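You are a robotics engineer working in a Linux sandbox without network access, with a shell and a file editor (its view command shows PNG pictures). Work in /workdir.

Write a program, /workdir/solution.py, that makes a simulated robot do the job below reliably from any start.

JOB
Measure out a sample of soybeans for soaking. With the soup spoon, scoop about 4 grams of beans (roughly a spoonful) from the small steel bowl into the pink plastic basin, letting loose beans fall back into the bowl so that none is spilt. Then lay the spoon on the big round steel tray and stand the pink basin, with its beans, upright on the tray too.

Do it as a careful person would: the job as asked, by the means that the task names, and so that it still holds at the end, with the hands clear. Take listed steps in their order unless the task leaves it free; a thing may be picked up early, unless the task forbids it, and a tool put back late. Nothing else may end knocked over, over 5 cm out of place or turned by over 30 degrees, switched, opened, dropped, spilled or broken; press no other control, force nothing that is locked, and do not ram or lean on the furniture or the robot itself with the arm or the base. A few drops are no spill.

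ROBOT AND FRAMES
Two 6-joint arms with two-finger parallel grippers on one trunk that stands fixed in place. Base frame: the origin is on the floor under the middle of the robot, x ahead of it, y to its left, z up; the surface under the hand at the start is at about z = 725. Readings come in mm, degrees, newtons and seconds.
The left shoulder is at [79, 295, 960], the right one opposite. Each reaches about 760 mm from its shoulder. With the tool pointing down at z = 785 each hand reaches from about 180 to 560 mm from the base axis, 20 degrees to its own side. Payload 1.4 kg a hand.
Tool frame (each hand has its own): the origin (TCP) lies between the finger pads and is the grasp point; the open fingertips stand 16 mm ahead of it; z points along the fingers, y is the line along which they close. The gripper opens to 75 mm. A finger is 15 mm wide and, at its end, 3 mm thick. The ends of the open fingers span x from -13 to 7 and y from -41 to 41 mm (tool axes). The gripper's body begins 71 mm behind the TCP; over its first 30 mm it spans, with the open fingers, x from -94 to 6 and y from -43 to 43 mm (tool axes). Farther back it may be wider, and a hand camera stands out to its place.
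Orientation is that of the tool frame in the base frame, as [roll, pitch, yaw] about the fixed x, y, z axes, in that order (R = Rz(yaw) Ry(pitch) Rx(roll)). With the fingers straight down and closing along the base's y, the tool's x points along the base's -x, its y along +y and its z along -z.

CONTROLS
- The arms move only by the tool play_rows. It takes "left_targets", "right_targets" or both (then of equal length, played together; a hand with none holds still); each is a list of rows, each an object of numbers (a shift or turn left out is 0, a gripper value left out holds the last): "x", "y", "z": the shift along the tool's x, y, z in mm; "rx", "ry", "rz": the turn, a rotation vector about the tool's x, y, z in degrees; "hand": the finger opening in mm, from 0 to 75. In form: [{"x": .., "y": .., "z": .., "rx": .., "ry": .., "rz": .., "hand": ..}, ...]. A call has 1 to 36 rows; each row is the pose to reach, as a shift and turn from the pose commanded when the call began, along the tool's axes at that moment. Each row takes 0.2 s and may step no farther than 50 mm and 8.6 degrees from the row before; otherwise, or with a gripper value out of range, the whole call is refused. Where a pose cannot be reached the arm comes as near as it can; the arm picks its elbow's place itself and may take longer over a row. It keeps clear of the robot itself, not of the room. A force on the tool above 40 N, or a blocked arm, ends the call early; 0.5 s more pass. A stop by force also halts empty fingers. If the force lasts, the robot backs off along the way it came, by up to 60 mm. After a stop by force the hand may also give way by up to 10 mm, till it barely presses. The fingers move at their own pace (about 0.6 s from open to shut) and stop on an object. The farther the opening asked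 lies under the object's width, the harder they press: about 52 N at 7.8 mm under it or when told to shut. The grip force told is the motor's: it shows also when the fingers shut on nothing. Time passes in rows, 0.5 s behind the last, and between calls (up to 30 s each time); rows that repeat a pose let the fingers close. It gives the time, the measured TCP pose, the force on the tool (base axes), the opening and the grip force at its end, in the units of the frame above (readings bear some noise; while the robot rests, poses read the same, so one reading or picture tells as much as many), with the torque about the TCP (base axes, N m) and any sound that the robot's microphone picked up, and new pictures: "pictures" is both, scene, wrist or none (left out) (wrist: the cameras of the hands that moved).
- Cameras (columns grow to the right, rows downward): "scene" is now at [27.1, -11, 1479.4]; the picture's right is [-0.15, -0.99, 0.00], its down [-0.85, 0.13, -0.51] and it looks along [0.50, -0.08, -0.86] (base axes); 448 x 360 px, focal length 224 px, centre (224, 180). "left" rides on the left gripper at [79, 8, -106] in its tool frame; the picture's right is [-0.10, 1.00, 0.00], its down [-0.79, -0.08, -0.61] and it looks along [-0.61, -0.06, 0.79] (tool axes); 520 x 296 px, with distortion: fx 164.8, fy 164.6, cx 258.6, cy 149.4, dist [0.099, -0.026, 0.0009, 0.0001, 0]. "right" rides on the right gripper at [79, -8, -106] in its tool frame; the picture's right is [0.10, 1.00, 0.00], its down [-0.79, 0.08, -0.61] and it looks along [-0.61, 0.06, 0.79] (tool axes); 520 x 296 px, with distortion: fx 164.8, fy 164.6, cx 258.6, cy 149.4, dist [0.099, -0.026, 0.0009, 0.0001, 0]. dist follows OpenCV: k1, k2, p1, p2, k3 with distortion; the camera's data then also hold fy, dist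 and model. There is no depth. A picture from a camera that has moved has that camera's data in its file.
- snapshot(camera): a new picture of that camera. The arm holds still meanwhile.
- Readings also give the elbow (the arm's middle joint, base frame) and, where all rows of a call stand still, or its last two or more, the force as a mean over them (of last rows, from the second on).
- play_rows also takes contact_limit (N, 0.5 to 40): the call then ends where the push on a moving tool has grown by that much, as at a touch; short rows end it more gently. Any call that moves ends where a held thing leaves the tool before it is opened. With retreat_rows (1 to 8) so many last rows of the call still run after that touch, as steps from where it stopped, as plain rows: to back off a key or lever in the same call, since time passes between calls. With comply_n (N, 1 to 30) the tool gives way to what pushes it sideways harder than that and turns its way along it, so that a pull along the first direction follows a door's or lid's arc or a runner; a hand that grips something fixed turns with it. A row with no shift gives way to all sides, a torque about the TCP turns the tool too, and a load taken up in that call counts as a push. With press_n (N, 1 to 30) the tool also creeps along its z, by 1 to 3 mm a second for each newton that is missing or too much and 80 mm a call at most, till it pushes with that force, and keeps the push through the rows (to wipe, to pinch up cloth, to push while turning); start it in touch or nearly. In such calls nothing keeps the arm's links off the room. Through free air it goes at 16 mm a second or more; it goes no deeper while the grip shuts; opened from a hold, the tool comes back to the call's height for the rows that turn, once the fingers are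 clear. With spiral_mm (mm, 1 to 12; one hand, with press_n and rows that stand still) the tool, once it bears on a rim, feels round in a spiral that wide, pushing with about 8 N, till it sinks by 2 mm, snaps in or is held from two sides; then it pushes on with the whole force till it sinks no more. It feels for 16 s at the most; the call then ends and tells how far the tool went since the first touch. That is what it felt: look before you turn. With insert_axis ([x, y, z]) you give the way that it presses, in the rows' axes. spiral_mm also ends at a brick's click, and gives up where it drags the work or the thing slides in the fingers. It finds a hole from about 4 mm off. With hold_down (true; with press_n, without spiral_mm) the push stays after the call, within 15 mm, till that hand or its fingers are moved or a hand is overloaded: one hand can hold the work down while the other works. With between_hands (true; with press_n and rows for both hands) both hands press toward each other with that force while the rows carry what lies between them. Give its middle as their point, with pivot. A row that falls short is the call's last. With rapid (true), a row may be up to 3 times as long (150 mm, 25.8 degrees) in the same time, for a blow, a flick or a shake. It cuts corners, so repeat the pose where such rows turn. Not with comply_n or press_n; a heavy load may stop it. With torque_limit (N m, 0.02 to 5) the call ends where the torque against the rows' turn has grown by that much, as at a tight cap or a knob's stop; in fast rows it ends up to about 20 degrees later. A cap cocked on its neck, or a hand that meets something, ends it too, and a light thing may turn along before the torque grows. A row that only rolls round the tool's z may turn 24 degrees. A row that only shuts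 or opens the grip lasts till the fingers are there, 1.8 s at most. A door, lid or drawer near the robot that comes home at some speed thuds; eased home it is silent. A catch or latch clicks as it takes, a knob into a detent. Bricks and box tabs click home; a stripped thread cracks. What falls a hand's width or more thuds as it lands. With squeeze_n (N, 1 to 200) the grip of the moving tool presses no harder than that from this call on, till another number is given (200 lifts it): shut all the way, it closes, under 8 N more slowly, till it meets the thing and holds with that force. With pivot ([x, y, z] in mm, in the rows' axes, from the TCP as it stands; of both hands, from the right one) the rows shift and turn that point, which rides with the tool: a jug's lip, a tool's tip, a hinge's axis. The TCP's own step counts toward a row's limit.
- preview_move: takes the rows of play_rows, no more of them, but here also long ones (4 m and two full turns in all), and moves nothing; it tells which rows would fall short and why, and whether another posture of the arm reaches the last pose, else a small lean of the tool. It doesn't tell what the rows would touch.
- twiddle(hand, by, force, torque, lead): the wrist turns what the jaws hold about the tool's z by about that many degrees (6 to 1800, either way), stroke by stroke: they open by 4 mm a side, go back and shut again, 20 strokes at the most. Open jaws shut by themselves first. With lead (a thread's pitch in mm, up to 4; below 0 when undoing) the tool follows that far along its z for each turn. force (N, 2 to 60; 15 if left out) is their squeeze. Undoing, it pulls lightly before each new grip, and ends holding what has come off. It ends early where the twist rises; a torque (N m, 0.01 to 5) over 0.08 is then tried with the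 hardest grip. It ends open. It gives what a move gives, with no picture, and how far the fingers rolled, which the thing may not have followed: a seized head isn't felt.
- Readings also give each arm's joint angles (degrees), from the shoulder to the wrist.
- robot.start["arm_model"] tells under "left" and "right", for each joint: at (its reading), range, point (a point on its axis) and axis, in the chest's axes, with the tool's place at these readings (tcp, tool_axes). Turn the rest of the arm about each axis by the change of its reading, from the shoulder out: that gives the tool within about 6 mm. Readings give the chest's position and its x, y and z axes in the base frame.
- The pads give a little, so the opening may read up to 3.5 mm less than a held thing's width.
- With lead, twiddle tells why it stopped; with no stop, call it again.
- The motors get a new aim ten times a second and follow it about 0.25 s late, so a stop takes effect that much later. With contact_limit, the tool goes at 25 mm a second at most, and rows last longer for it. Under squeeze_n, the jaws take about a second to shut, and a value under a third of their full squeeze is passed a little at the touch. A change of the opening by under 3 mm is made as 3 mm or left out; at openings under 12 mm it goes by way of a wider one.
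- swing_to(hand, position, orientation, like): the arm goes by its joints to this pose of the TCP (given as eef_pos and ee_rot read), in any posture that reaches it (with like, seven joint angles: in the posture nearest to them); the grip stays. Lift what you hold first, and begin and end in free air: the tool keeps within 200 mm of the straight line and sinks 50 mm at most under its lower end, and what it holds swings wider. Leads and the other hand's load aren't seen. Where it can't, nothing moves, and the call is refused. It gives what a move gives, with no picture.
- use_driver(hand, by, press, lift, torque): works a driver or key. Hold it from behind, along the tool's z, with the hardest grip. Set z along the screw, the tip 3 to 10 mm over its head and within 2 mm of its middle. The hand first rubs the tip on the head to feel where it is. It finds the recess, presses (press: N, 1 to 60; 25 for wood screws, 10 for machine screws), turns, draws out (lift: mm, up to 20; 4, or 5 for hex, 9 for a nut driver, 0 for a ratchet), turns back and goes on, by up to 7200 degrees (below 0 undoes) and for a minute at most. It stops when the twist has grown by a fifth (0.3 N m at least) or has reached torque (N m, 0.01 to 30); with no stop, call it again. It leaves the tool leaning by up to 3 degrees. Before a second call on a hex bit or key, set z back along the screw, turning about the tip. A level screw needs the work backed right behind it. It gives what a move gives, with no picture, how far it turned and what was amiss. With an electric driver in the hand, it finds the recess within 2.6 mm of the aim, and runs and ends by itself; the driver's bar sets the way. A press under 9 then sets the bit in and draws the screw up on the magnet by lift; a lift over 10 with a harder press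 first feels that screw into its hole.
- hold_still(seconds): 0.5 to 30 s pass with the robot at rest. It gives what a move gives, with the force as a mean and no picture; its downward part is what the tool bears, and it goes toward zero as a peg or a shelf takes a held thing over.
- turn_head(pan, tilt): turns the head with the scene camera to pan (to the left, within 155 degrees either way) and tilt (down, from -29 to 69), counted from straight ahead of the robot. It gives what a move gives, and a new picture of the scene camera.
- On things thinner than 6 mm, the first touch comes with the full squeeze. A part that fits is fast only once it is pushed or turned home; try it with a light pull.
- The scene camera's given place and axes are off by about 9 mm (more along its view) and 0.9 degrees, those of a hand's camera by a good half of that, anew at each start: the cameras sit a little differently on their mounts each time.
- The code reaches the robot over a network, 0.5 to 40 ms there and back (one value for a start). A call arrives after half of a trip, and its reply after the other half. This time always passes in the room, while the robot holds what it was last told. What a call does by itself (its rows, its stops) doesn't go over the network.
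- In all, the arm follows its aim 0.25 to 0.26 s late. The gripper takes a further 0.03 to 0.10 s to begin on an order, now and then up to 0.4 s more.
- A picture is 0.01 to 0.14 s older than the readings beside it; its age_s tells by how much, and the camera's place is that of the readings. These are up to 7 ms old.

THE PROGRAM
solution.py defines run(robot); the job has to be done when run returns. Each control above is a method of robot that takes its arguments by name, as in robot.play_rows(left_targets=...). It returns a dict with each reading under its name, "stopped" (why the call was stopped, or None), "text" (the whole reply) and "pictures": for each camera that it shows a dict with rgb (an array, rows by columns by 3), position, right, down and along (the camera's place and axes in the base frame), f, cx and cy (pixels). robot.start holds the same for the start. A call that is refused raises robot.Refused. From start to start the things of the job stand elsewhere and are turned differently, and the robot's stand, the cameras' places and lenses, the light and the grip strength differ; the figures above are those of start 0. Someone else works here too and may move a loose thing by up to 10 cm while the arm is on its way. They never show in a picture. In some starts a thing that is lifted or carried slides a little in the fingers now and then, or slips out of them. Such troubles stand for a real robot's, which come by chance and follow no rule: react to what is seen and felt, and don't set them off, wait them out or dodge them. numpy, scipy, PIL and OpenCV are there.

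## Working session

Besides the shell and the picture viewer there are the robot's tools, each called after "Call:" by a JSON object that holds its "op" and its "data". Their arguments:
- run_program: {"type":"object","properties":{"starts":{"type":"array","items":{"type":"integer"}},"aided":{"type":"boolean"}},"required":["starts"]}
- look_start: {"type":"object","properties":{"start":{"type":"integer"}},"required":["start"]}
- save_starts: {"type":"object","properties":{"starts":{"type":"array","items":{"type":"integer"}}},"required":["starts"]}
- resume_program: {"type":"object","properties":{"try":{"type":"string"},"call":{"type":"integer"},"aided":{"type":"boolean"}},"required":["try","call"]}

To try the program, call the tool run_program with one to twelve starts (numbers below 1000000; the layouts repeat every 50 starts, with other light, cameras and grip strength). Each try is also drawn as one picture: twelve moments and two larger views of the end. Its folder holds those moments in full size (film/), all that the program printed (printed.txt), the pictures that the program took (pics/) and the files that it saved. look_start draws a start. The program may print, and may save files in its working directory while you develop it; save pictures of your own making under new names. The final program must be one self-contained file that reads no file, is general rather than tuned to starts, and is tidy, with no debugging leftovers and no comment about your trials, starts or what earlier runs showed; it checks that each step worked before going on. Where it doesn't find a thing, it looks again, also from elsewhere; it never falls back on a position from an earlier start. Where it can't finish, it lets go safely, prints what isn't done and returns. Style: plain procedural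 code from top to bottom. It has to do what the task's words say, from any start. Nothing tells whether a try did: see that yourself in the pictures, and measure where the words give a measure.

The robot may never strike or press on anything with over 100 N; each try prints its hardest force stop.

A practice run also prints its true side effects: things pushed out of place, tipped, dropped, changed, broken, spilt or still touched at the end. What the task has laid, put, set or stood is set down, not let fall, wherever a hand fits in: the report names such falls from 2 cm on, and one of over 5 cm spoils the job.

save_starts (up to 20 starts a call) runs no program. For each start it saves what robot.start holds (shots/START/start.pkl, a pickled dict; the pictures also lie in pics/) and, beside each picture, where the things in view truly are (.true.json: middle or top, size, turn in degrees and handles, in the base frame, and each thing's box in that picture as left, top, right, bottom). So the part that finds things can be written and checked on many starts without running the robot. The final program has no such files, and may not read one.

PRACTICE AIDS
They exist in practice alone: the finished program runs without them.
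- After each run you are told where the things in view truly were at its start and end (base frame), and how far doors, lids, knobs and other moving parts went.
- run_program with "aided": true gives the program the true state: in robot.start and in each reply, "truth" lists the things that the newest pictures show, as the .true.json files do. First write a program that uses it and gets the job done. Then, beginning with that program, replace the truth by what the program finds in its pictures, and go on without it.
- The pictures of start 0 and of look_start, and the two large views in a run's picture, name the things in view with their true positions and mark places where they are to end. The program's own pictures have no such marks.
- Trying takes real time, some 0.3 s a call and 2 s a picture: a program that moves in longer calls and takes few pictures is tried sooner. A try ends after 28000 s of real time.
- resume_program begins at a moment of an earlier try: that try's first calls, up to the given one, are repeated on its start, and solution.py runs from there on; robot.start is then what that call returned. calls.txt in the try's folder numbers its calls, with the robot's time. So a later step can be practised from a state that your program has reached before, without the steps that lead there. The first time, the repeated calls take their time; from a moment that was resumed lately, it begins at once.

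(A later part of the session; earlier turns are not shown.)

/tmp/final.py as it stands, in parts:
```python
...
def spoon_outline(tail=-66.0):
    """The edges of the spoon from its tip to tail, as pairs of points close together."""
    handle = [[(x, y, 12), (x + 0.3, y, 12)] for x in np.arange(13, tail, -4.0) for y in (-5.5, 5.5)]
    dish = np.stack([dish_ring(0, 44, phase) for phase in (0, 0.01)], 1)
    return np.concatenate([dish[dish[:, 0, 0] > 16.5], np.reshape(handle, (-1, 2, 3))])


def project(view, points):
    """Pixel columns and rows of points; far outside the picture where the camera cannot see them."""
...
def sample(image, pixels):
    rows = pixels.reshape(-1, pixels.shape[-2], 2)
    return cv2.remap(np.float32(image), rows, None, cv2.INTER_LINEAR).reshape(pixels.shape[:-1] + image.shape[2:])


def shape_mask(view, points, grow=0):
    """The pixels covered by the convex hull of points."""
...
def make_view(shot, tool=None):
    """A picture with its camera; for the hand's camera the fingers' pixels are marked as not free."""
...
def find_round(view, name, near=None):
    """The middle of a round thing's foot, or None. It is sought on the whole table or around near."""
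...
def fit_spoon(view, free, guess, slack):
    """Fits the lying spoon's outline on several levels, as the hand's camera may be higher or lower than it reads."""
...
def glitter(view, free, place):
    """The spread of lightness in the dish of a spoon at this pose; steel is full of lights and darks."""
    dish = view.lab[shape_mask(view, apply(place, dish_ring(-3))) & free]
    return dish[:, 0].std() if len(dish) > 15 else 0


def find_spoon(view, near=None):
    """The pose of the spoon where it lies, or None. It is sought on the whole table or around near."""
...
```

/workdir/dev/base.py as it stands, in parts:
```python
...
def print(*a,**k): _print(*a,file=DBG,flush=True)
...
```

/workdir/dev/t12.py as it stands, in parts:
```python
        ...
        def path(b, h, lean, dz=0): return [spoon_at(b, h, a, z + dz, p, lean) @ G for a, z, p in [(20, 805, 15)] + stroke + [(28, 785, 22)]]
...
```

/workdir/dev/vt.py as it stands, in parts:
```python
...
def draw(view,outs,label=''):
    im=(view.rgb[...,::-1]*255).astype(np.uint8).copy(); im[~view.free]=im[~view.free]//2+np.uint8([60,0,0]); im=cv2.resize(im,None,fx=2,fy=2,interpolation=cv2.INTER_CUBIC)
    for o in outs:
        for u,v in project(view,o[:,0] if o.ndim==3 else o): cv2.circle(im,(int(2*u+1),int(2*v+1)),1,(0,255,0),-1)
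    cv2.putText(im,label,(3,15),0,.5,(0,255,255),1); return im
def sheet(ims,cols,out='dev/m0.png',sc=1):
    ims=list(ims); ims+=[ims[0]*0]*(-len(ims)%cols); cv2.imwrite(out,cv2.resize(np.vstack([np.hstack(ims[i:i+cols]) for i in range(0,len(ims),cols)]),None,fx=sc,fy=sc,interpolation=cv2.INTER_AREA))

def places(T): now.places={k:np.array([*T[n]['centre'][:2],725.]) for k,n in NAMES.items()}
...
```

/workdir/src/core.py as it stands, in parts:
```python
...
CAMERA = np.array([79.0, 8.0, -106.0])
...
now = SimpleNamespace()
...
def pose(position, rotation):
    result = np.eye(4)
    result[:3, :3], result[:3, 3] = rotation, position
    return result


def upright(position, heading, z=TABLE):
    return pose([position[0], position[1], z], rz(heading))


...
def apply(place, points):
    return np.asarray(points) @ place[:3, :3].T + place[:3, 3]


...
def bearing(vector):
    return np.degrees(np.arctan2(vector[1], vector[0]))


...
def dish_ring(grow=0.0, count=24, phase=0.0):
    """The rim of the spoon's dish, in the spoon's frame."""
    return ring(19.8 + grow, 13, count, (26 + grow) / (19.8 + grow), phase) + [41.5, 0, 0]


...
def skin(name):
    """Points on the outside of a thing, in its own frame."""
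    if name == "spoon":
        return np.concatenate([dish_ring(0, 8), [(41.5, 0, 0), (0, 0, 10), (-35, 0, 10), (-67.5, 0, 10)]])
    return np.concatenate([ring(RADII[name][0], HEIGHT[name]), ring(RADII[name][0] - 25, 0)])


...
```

View /workdir/dev/m0.png

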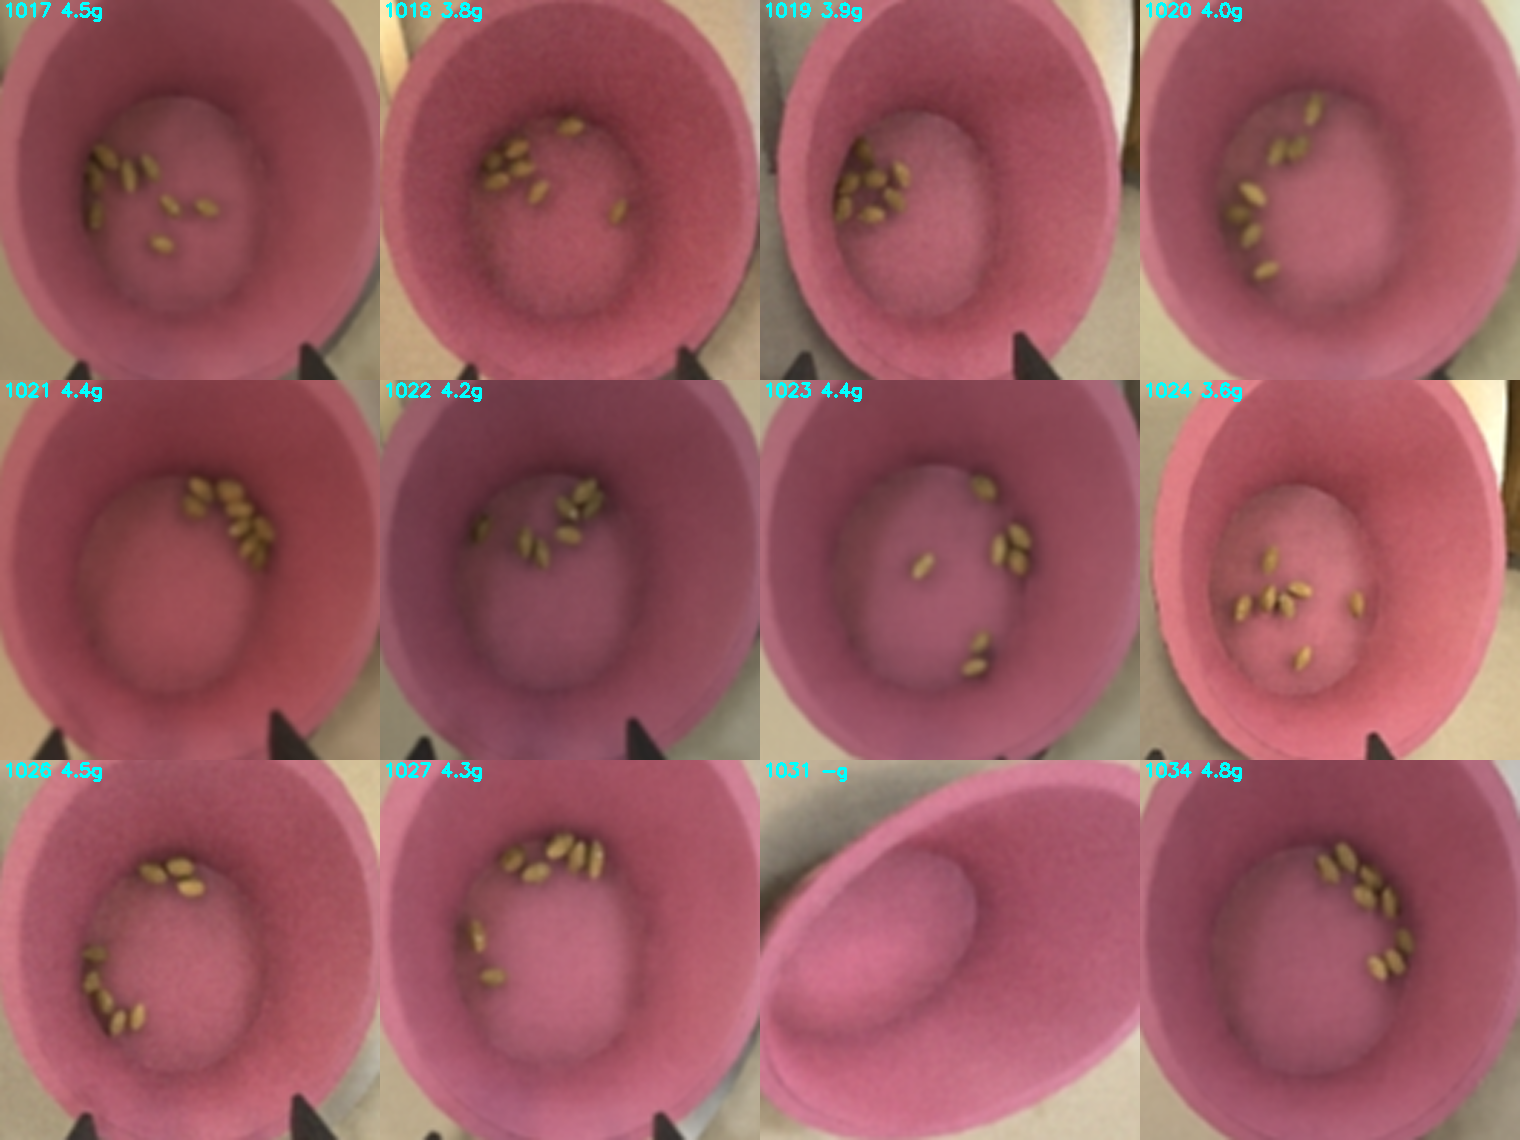

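```bash
cd /workdir; cat runs/033_start1031/calls.txt | cut -c1-200 | head -110; ls runs/033_start1031/pics | grep png | tr '\n' ' '; ls runs/033_start1031/film
```

```text
1 1.6 s swing_to
2 3.0 s swing_to
3 3.8 s play_rows
4 3.8 s snapshot
5 5.0 s play_rows
6 5.0 s snapshot
7 8.9 s play_rows
8 8.9 s snapshot
9 11.4 s play_rows
10 12.5 s play_rows
11 12.5 s snapshot
12 14.1 s play_rows
13 15.4 s play_rows
14 16.4 s play_rows
15 17.3 s play_rows
16 18.6 s play_rows
17 20.2 s play_rows
18 20.2 s snapshot
19 23.1 s play_rows
20 24.8 s play_rows
21 26.1 s play_rows
22 27.1 s play_rows
23 28.0 s play_rows
24 29.8 s play_rows
25 31.1 s play_rows
26 37.2 s play_rows
27 37.3 s snapshot
28 39.5 s play_rows
29 40.6 s play_rows
30 40.6 s snapshot
31 42.4 s play_rows
32 43.7 s play_rows
33 44.7 s play_rows
34 45.6 s play_rows
35 46.9 s play_rows
36 48.9 s play_rows
37 50.2 s play_rows
38 51.2 s play_rows
39 55.9 s play_rows
40 55.9 s snapshot
41 57.1 s play_rows
42 57.1 s snapshot
43 62.7 s play_rows
44 62.7 s snapshot
45 65.0 s play_rows
46 66.1 s play_rows
47 66.1 s snapshot
48 67.9 s play_rows
49 69.2 s play_rows
50 70.2 s play_rows
51 71.2 s play_rows
52 72.5 s play_rows
53 74.1 s play_rows
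54 74.1 s snapshot
55 76.3 s play_rows
56 77.1 s play_rows
57 77.1 s snapshot
58 78.8 s play_rows
59 79.7 s play_rows
60 84.2 s play_rows
61 84.3 s snapshot
62 85.4 s play_rows
63 85.4 s snapshot
64 87.3 s play_rows
65 88.5 s turn_head
66 88.5 s snapshot
67 90.4 s play_rows
68 91.8 s turn_head
69 91.8 s snapshot
70 93.6 s play_rows
71 94.8 s turn_head
72 94.8 s snapshot
73 102.2 s play_rows
74 102.2 s snapshot
75 105.2 s play_rows
76 105.2 s snapshot
77 109.1 s play_rows
78 109.1 s snapshot
79 113.4 s play_rows
80 113.4 s snapshot
81 117.1 s play_rows
82 117.1 s snapshot
83 121.2 s play_rows
84 121.3 s snapshot
85 124.9 s play_rows
86 124.9 s snapshot
87 127.9 s play_rows
000_left.png 000_right.png 000_scene.png 004_scene.png 006_scene.png 008_left.png 012_left.png 020_left.png 032_left.png 035_left.png 048_scene.png 050_scene.png 053_left.png 056_left.png 065_left.png 068_left.png 073_scene.png 075_scene.png 077_scene.png 078_scene.png 080_scene.png 081_scene.png 083_scene.png 084_scene.png 087_left.png 089_left.png 092_left.png 094_left.png 097_left.png 099_left.png 102_left.png 00_0s.png
01_11s.png
02_23s.png
03_42s.png
04_56s.png
05_63s.png
06_80s.png
07_85s.png
08_92s.png
09_95s.png
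10_109s.png
11_128s.png
```

```bash
cd /workdir; python3 - <<'EOF'
import cv2,glob,numpy as np
fs=[f for f in sorted(glob.glob('runs/033_start1031/pics/*_left.png'))]
print(len(fs))
ims=[]
for f in fs[1:21]:
    im=cv2.imread(f); cv2.putText(im,f.split('/')[-1][:3],(3,16),0,.6,(255,255,0),2); ims.append(im)
ims+=[ims[0]*0]*(-len(ims)%4)
cv2.imwrite('dev/m0.png',np.vstack([np.hstack(ims[i:i+4]) for i in range(0,len(ims),4)]))
EOF
```

```text
17
```

View /workdir/dev/m0.png

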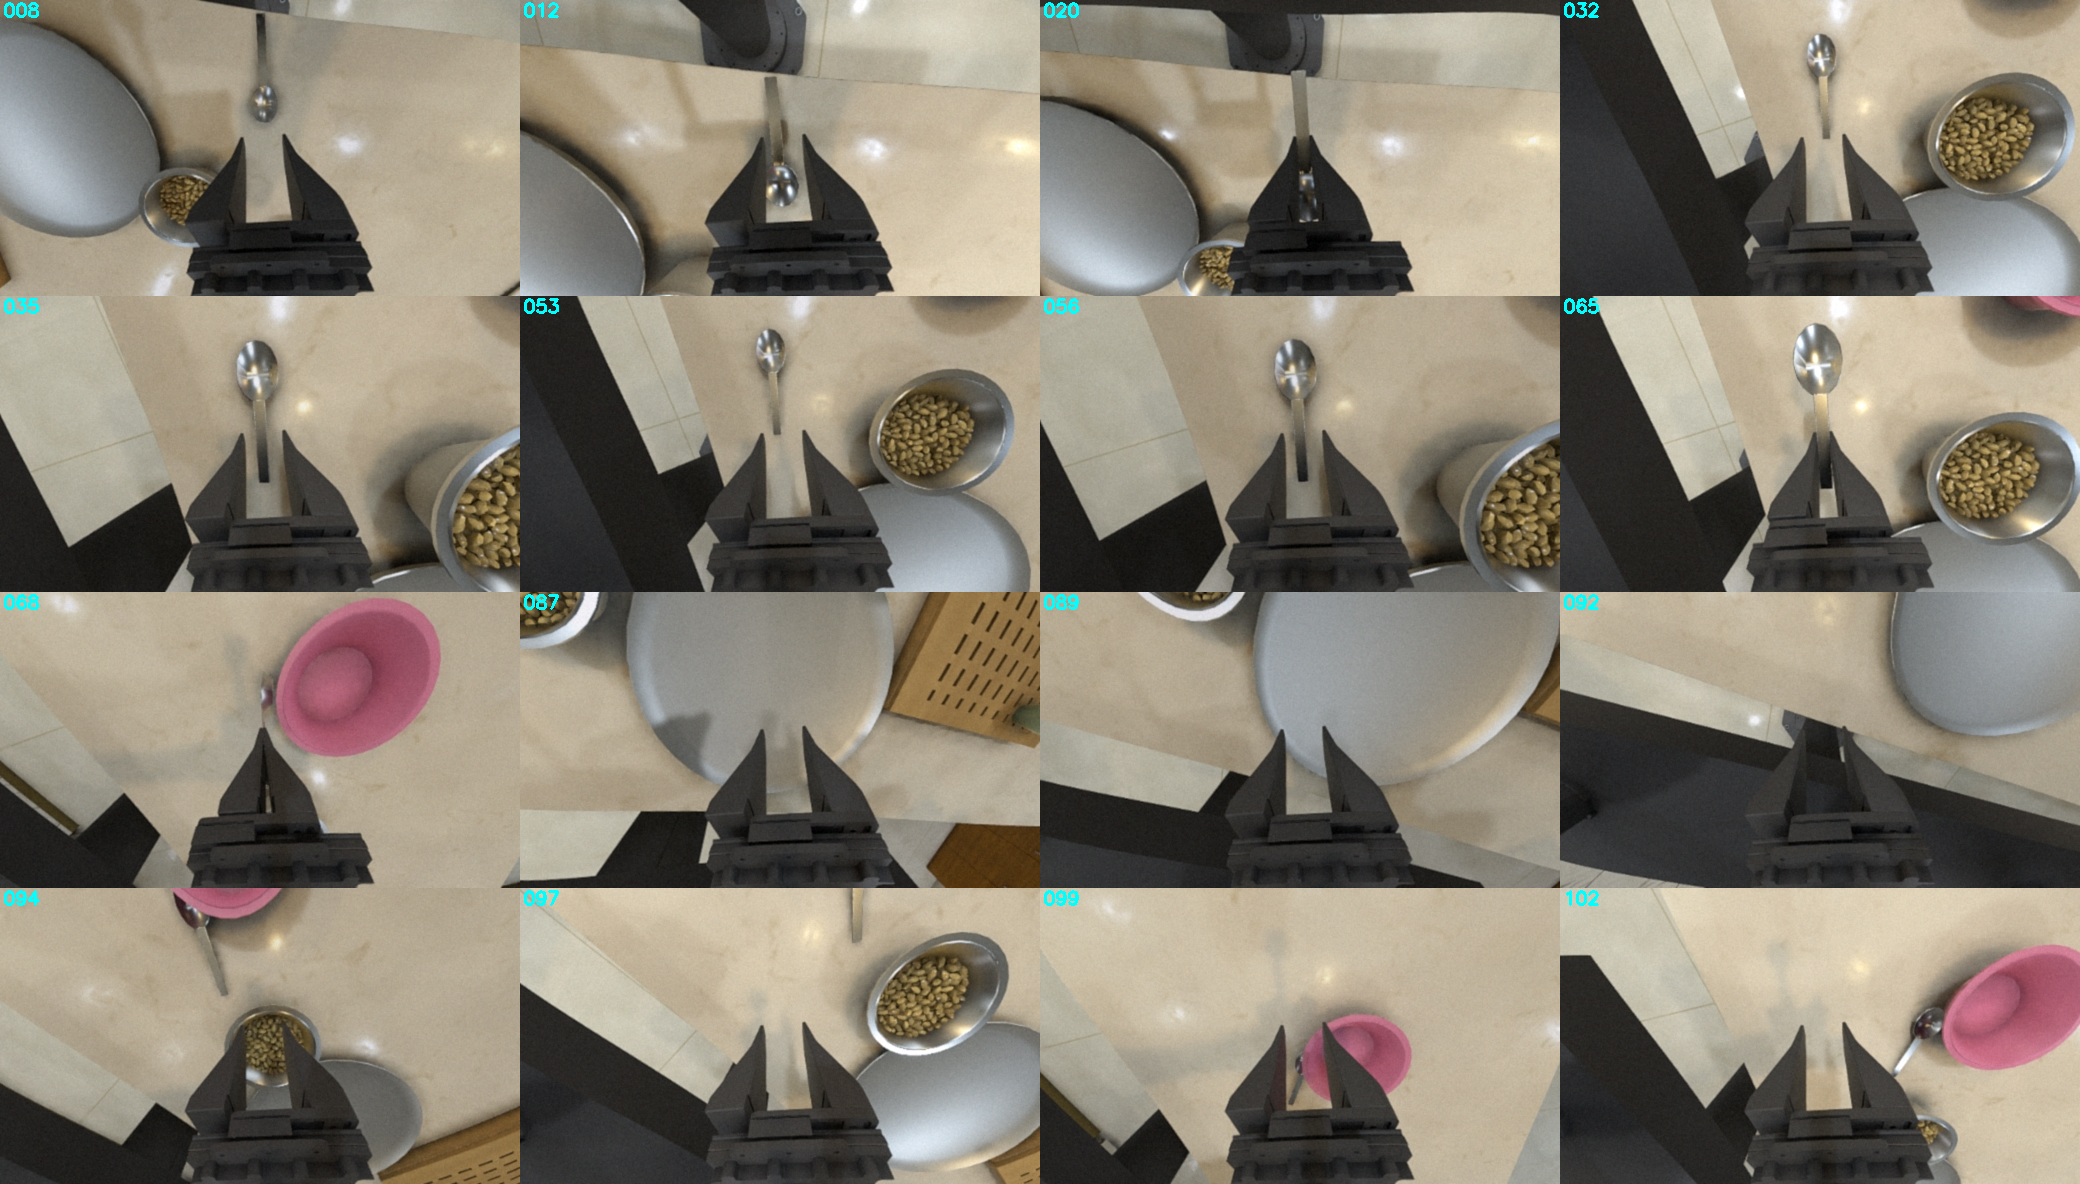

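```bash
cd /workdir; for d in runs/0[12][0-9]_* runs/03[01]_*; do if [ -f $d/dbg.txt ]; then n=$(grep -c -E "RECOVER" $d/dbg.txt); if [ $n -gt 0 ]; then echo "== $d"; grep -B4 -E "RECOVER" $d/dbg.txt | grep -E "^\[|RECOVER" | cut -c1-170 | tail -8; fi; fi; done 2>/dev/null | tail -120
```

```text
== runs/021_start0
[51] snapshot hover t=None p=None F=None w=None
RECOVER the spoon is not seen
[55] play_rows hover t=75.1 p=[224.3, 258.6, 823.4] F=[-2.6, 1.7, 1.9] w=34.3
[56] snapshot hover t=None p=None F=None w=None
RECOVER the spoon is not seen
[60] play_rows hover t=81.9 p=[222.7, 261.5, 821.1] F=[2.0, 0.6, 0.4] w=34.3
[61] snapshot hover t=None p=None F=None w=None
RECOVER the spoon is not seen
== runs/021_start14
[115] snapshot survey t=None p=None F=None w=None
RECOVER a pose is out of reach
[125] play_rows survey t=228.3 p=[399.3, 59.1, 900.0] F=[-7.8, 7.2, -2.1] w=34.2
[126] snapshot survey t=None p=None F=None w=None
RECOVER a pose is out of reach
[136] play_rows survey t=247.9 p=[398.1, 58.4, 900.2] F=[-6.0, 7.0, -0.5] w=34.2
[137] snapshot survey t=None p=None F=None w=None
RECOVER a pose is out of reach
== runs/021_start15
[81] snapshot hover t=None p=None F=None w=None
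RECOVER the spoon is not seen
[88] play_rows hover t=192.5 p=[346.3, 278.7, 820.6] F=[2.3, -0.6, 0.0] w=34.4
[89] snapshot hover t=None p=None F=None w=None
RECOVER the spoon is not seen
[96] play_rows hover t=209.9 p=[345.7, 279.0, 819.9] F=[-4.4, 0.1, 2.7] w=34.4
[97] snapshot hover t=None p=None F=None w=None
RECOVER the spoon is not seen
== runs/021_start30
[71] snapshot near t=None p=None F=None w=None
RECOVER the spoon is not seen
[77] play_rows near t=130.1 p=[348.1, 50.9, 761.2] F=[1.9, 0.3, 2.0] w=34.0
[78] snapshot near t=None p=None F=None w=None
RECOVER the spoon is not seen
[84] play_rows near t=142.1 p=[349.9, 52.4, 761.5] F=[0.6, -0.7, 3.2] w=34.0
[85] snapshot near t=None p=None F=None w=None
RECOVER the spoon is not seen
== runs/021_start36
[8] snapshot near t=None p=None F=None w=None
RECOVER the spoon is not seen
[49] snapshot at bowl t=None p=None F=None w=None
RECOVER the bowl is not seen
== runs/024_start3
RECOVER the spoon is not seen
RECOVER the spoon is not seen
RECOVER the spoon is not seen
RECOVER the spoon is not seen
RECOVER the spoon is not seen
RECOVER the spoon is not seen
RECOVER the spoon is not seen
RECOVER the spoon is not seen
== runs/024_start30
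[347] snapshot hover t=None p=None F=None w=None
RECOVER the spoon is not seen
[368] snapshot hover t=None p=None F=None w=None
RECOVER the spoon is not seen
[383] snapshot hover t=None p=None F=None w=None
RECOVER the spoon is not seen
[398] snapshot hover t=None p=None F=None w=None
RECOVER the spoon is not seen
== runs/024_start36
[238] snapshot at basin t=None p=None F=None w=None
RECOVER a place is out of the hand's sight
[243] snapshot at basin t=None p=None F=None w=None
RECOVER a place is out of the hand's sight
[248] snapshot at basin t=None p=None F=None w=None
RECOVER a place is out of the hand's sight
[253] snapshot at basin t=None p=None F=None w=None
RECOVER a place is out of the hand's sight
== runs/027_start138
[31] play_rows grasp t=34.8 p=[315.6, 299.6, 741.0] F=[0.2, 0.0, 2.6] w=33.7
[32] play_rows grasp t=35.7 p=[316.7, 299.7, 736.2] F=[0.6, 0.0, 0.1] w=33.7 STOP stopped in row 1 (left hand): the force on the tool passed its limit at 40 N (the readin
RECOVER stopped in row 1 (left hand): the force on the tool passed its limit at 40 N (the readings are from after the stop); the commanded pose is now the measured one
== runs/028_start106
[17] play_rows grasp t=18.6 p=[397.5, 129.6, 824.7] F=[0.8, -0.7, -4.2] w=11.6
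[18] snapshot lifted t=None p=None F=None w=None
RECOVER the spoon is not seen in the hand
[37] play_rows grasp t=47.6 p=[345.4, 445.6, 748.1] F=[-0.7, 1.2, 4.7] w=10.9
[38] play_rows grasp t=49.3 p=[345.7, 446.5, 815.9] F=[-0.4, -0.5, -0.3] w=0.0 STOP stopped in row 5 (left hand): the held thing left the tool; the commanded pose is now 
RECOVER stopped in row 5 (left hand): the held thing left the tool; the commanded pose is now the measured one
== runs/029_start106
[121] play_rows carry t=213.8 p=[327.9, 75.6, 827.9] F=[-3.7, 2.5, -1.2] w=9.5
[122] snapshot carry t=None p=None F=None w=None
RECOVER a pose is out of reach
== runs/029_start138
[75] play_rows lay t=163.9 p=[346.3, 378.9, 853.0] F=[-0.5, -0.9, 2.4] w=10.4 STOP stopped in row 6 (left hand): the arm was blocked (forearm on something outside); the c
RECOVER stopped in row 6 (left hand): the arm was blocked (forearm on something outside); the commanded pose is now the measured one
[78] play_rows lay t=175.7 p=[329.7, 381.4, 843.1] F=[4.0, 1.1, 15.9] w=10.4
[79] play_rows lay t=177.3 p=[346.1, 378.0, 852.9] F=[-0.4, 0.3, 3.3] w=10.4 STOP stopped in row 6 (left hand): the arm was blocked (forearm on something outside); the co
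RECOVER stopped in row 6 (left hand): the arm was blocked (forearm on something outside); the commanded pose is now the measured one
[82] play_rows lay t=189.1 p=[327.1, 382.9, 841.2] F=[0.7, 2.0, 17.7] w=10.4
[83] play_rows lay t=190.7 p=[346.3, 377.9, 852.9] F=[-1.0, 0.5, 1.4] w=10.4 STOP stopped in row 6 (left hand): the arm was blocked (forearm on something outside); the co
RECOVER stopped in row 6 (left hand): the arm was blocked (forearm on something outside); the commanded pose is now the measured one
== runs/030_start128
[21] play_rows grasp t=22.0 p=[236.9, 257.8, 746.3] F=[-0.6, 0.2, 5.9] w=11.2
[22] play_rows grasp t=23.7 p=[242.4, 257.6, 807.6] F=[0.5, -0.5, -0.3] w=0.0 STOP stopped in row 4 (left hand): the held thing left the tool; the commanded pose is now t
RECOVER stopped in row 4 (left hand): the held thing left the tool; the commanded pose is now the measured one
== runs/031_start202
[35] play_rows grasp t=46.5 p=[321.4, 222.5, 742.8] F=[-3.4, 2.9, 9.6] w=10.8
[36] play_rows grasp t=48.4 p=[314.2, 221.1, 827.1] F=[-1.1, 0.1, 0.5] w=0.0 STOP stopped in row 5 (left hand): the held thing left the tool; the commanded pose is now th
RECOVER stopped in row 5 (left hand): the held thing left the tool; the commanded pose is now the measured one
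```

```bash
cd /workdir; cat dev/inject.py; cat dev/t32.py; cat dev/sum.sh; ls dev; cat runs/033_start1031/pics/094_left.json; echo; cat runs/033_start1031/pics/075_scene.json; echo; cat runs/033_start1031/printed.txt
```

```text
# practice only: open the fingers once to test the recovery
_inspect = inspect; _state = dict(done=False, carry=0, loads=0)
def inspect(*a, **k):
    mode = {420: "lift", 470: "carry1", 500: "carry2", 508: "lift", 520: "spoon"}.get(
        round([t for t in now.robot.r.start["truth"] if t["name"] == "steel bowl"][0]["centre"][0]), "carry1")
    if not _state["done"]:
        _state["carry"] += _TAG[0] == "carry"
        _state["loads"] += _TAG[0] == "at bowl" and now.loaded
        if ((mode == "lift" and _TAG[0] == "basin lifted") or (mode == "carry1" and _state["carry"] == 1)
                or (mode == "carry2" and _state["carry"] == 2) or (mode == "spoon" and _state["loads"] == 1)):
            _state["done"] = True; dbg("INJECT", mode)
            set_fingers(read_opening() + 22)
            raise Interrupted("the held thing left the tool")
    return _inspect(*a, **k)
# old vs new spoon finders on logged hover / near pictures
import sys
exec(open('dev/vt.py').read())
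new=dict(find=find_spoon,conf=confirm_spoon)
exec(open('/tmp/vision_old.py').read().replace('def find_spoon','def find_old').replace('def confirm_spoon','def confirm_old'))
def wrap(a): return (a+180)%360-180
out=[]
for run in sys.argv[1:]:
    L=pickle.load(open(run+'/log.pkl','rb'))
    for i,tag,v,T in logged(run,('hover','near')):
        if 'soup spoon' not in [t['name'] for t in L[i][2].get('truth',[])]: continue
        now.places=L[i][1]; s=T['soup spoon']; P=upright(s['centre'],s['yaw']-90)
        if s.get('tilt',0)>10: continue
        row=f'{run[5:]} {i} {tag} tray={s["centre"][2]>733} '
        t0=time.time()
        if tag=='hover':
            for f in (find_old,new['find']):
                r=f(v,P[:3,3]); row+=f' | F {now.debug[0]:.2f} '+serr(r,T)
                if r is not None: P=r
        else:
            r=new['find'](v,P[:3,3])
            if r is not None: P=r
        for f in (confirm_old,new['conf']):
            now.spoon=P; r=f(v); row+=f' | C {now.debug[0]:.2f} '+serr(r,T)
        print(row,f'{time.time()-t0:.1f}',flush=True)
for d in "$@"; do echo "== $d $(tail -1 $d/printed.txt | cut -c1-70)"; awk '/^STROKE/{s=1; dep=$4} /^LOAD bowl/{printf "b%s ", $3} /^LOAD basin/{printf "B%s ", $3} /^TIP bowl/{printf "dump "} /^COUNT/{printf "[%.1f+%s] ", $2, $3} /^FINAL/{printf "FINAL %.1f ", $2} /^RECOVER/{printf "<%s> ", substr($0,9,60)} /^RECOUNT/{printf "re=%.1f ", $2} /^SPOT/{printf "relay "} /^GRIP/{printf "g "} /^PINCH/{printf "p "} /play_rows scoop/{if(s){printf "|%.0f| ",dep;s=0}} END{print ""}' $d/dbg.txt | cut -c1-900; done
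a1.py
a10.py
a11.py
a12.py
a13.py
a14.py
a2.py
a3.py
a4.py
a5.py
a6.py
a6b.py
a7.py
a8.py
a9.py
base.py
build.sh
cal.pkl
cam.py
cnt.py
dish.pkl
dish.py
dish2.py
dry.py
dry2.py
dry3.py
fin.py
fin2.py
final.py
fit.py
inject.py
kin.py
m0.png
m1.png
m2.png
m3.png
m4.png
mont.py
pol.py
pol2.py
strip.py
sum.sh
t1.py
t10.py
t11.py
t12.py
t13.py
t14.py
t15.py
t16.py
t17.py
t18.py
t19.py
t2.py
t20.py
t21.py
t22.py
t23.py
t24.py
t25.py
t3.py
t30.py
t31.py
t32.py
t33.py
t34.py
t35.py
t36.py
t4.py
t5.py
t6.py
t7.py
t8.py
t9.py
tab.py
tags.py
v.png
v1.py
v10.py
v2.py
v3.py
v4.py
v5.py
v6.py
v7.py
v8.py
v9.py
vt.py
x1.py
{"position": [538.2, 128.6, 988.5], "right": [0.703, -0.7107, -0.0256], "down": [-0.6493, -0.656, 0.3846], "along": [-0.2901, -0.2538, -0.9227], "f": 164.8, "cx": 258.6, "cy": 149.4, "fy": 164.6, "dist": [0.099, -0.026, 0.0009, 0.0001, 0], "model": "radial", "age_s": 0.032}
{"position": [32.1, -1.7, 1483.7], "right": [-0.0222, -0.9998, 0.0], "down": [-0.8293, 0.0184, -0.5585], "along": [0.5584, -0.0124, -0.8295], "f": 190.0, "cx": 224.0, "cy": 180.0, "age_s": 0.035}
Not done: measuring out the beans, laying the spoon on the tray, standing the basin on the tray, checking the tray (cannot find the spoon).
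```

```bash
cd /workdir; cat >> dev/vt.py <<'EOF'

CAMAX=np.array([[-0.10,1.0,0.0],[-0.79,-0.08,-0.61],[-0.61,-0.06,0.79]]).T
u_,_,vt_=np.linalg.svd(CAMAX); CAMAX=u_@vt_
def pic(path,opening=34):
    "view from a saved picture and its json"
    s=json.load(open(path[:-4]+'.json')); s['rgb']=cv2.imread(path)[...,::-1].copy(); tool=None
    if 'left' in path:
        R=np.array([s['right'],s['down'],s['along']]).T@CAMAX.T; tool=pose(np.array(s['position'])-R@CAMERA,R)
        now.reading={'left_grip_width':opening}
    return make_view(s,tool)
EOF
cat > dev/t40.py <<'EOF'
exec(open('dev/vt.py').read())
d='runs/033_start1031/pics/'
v=pic(d+'073_scene.png'); now.places={}
now.places={n:find_round(v,n) for n in('tray','bowl','basin')}; print(now.places)
ims=[]
for f in ['073_scene','075_scene','078_scene','081_scene','084_scene','094_left','099_left','102_left']:
    v=pic(d+f+'.png')
    r=find_spoon(v); print(f,None if r is None else (r[:3,3],bearing(r[:3,0])),now.debug)
    free=v.free.copy()
    for name in ("bowl","basin"): free&=~shape_mask(v,skin(name)+now.places[name],1)
    place,match,share=fit_spoon(v,free,upright([500,207],59),[100,100,6,1,1,100])
    pixels = project(v, apply(place, np.delete(dish_ring(12, 60), range(22, 39), 0)))
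    around = sample(v.lab, pixels)[sample(free, pixels) > 0.99]
    if len(around):
        ground=np.median(around,0); print('   true guess',place[:3,3],bearing(place[:3,0]),f'{match:.2f} {share:.2f}',len(around),'plain',np.percentile(np.linalg.norm(around - ground, axis=1), 80) / ground[0],'glit',glitter(v,free,place)/ground[0])
    v.free=free
    im=draw(v,[apply(place,spoon_outline())],f); ims.append(cv2.resize(im[:592,:896] if 'scene' in f else im[:,72:968],(896,592)))
sheet(ims,2,sc=0.85)
EOF
python3 -W ignore dev/t40.py
```

```text
{'tray': array([ 429.4, -179.9,  725. ]), 'bowl': array([489.3,  52.7, 725. ]), 'basin': array([613.4, 254.3, 725. ])}
073_scene None (0.35,)
   true guess [514.9 210.9 725. ] 60.00440503825786 0.43 0.81 20 plain 0.19797722 glit 0.3528166
075_scene None (0.35,)
   true guess [514.7 210.7 725. ] 59.832351003826666 0.44 0.81 20 plain 0.19321445 glit 0.34699163
078_scene None (0.35,)
   true guess [516.3 215.8 725. ] 58.88333225031446 0.49 0.82 20 plain 0.09577987 glit 0.33397233
081_scene None (0.35,)
   true guess [513.1 208.4 725. ] 58.99580472357874 0.57 0.82 21 plain 0.12764968 glit 0.3240051
084_scene (array([ 428.9, -431.6,  725. ]), np.float64(-98.16875662301355)) (np.float32(0.36313674),)
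   true guess [515.8 211.7 725. ] 58.89153809917747 0.53 0.78 18 plain 0.22546294 glit 0.34032726
094_left None (0.35,)
   true guess [505.1 200.9 726.3] 59.97614326569923 0.43 0.80 18 plain 0.5529058 glit 0.25298673
099_left None (0.35,)
   true guess [503.3 211.4 725.1] 55.53711788562526 0.28 0.33 12 plain 0.17909229 glit 0.15928502
102_left None (0.35,)
   true guess [504.7 204.2 717.7] 55.12987123515714 0.61 0.76 33 plain 0.5544817 glit 0.25958043
```

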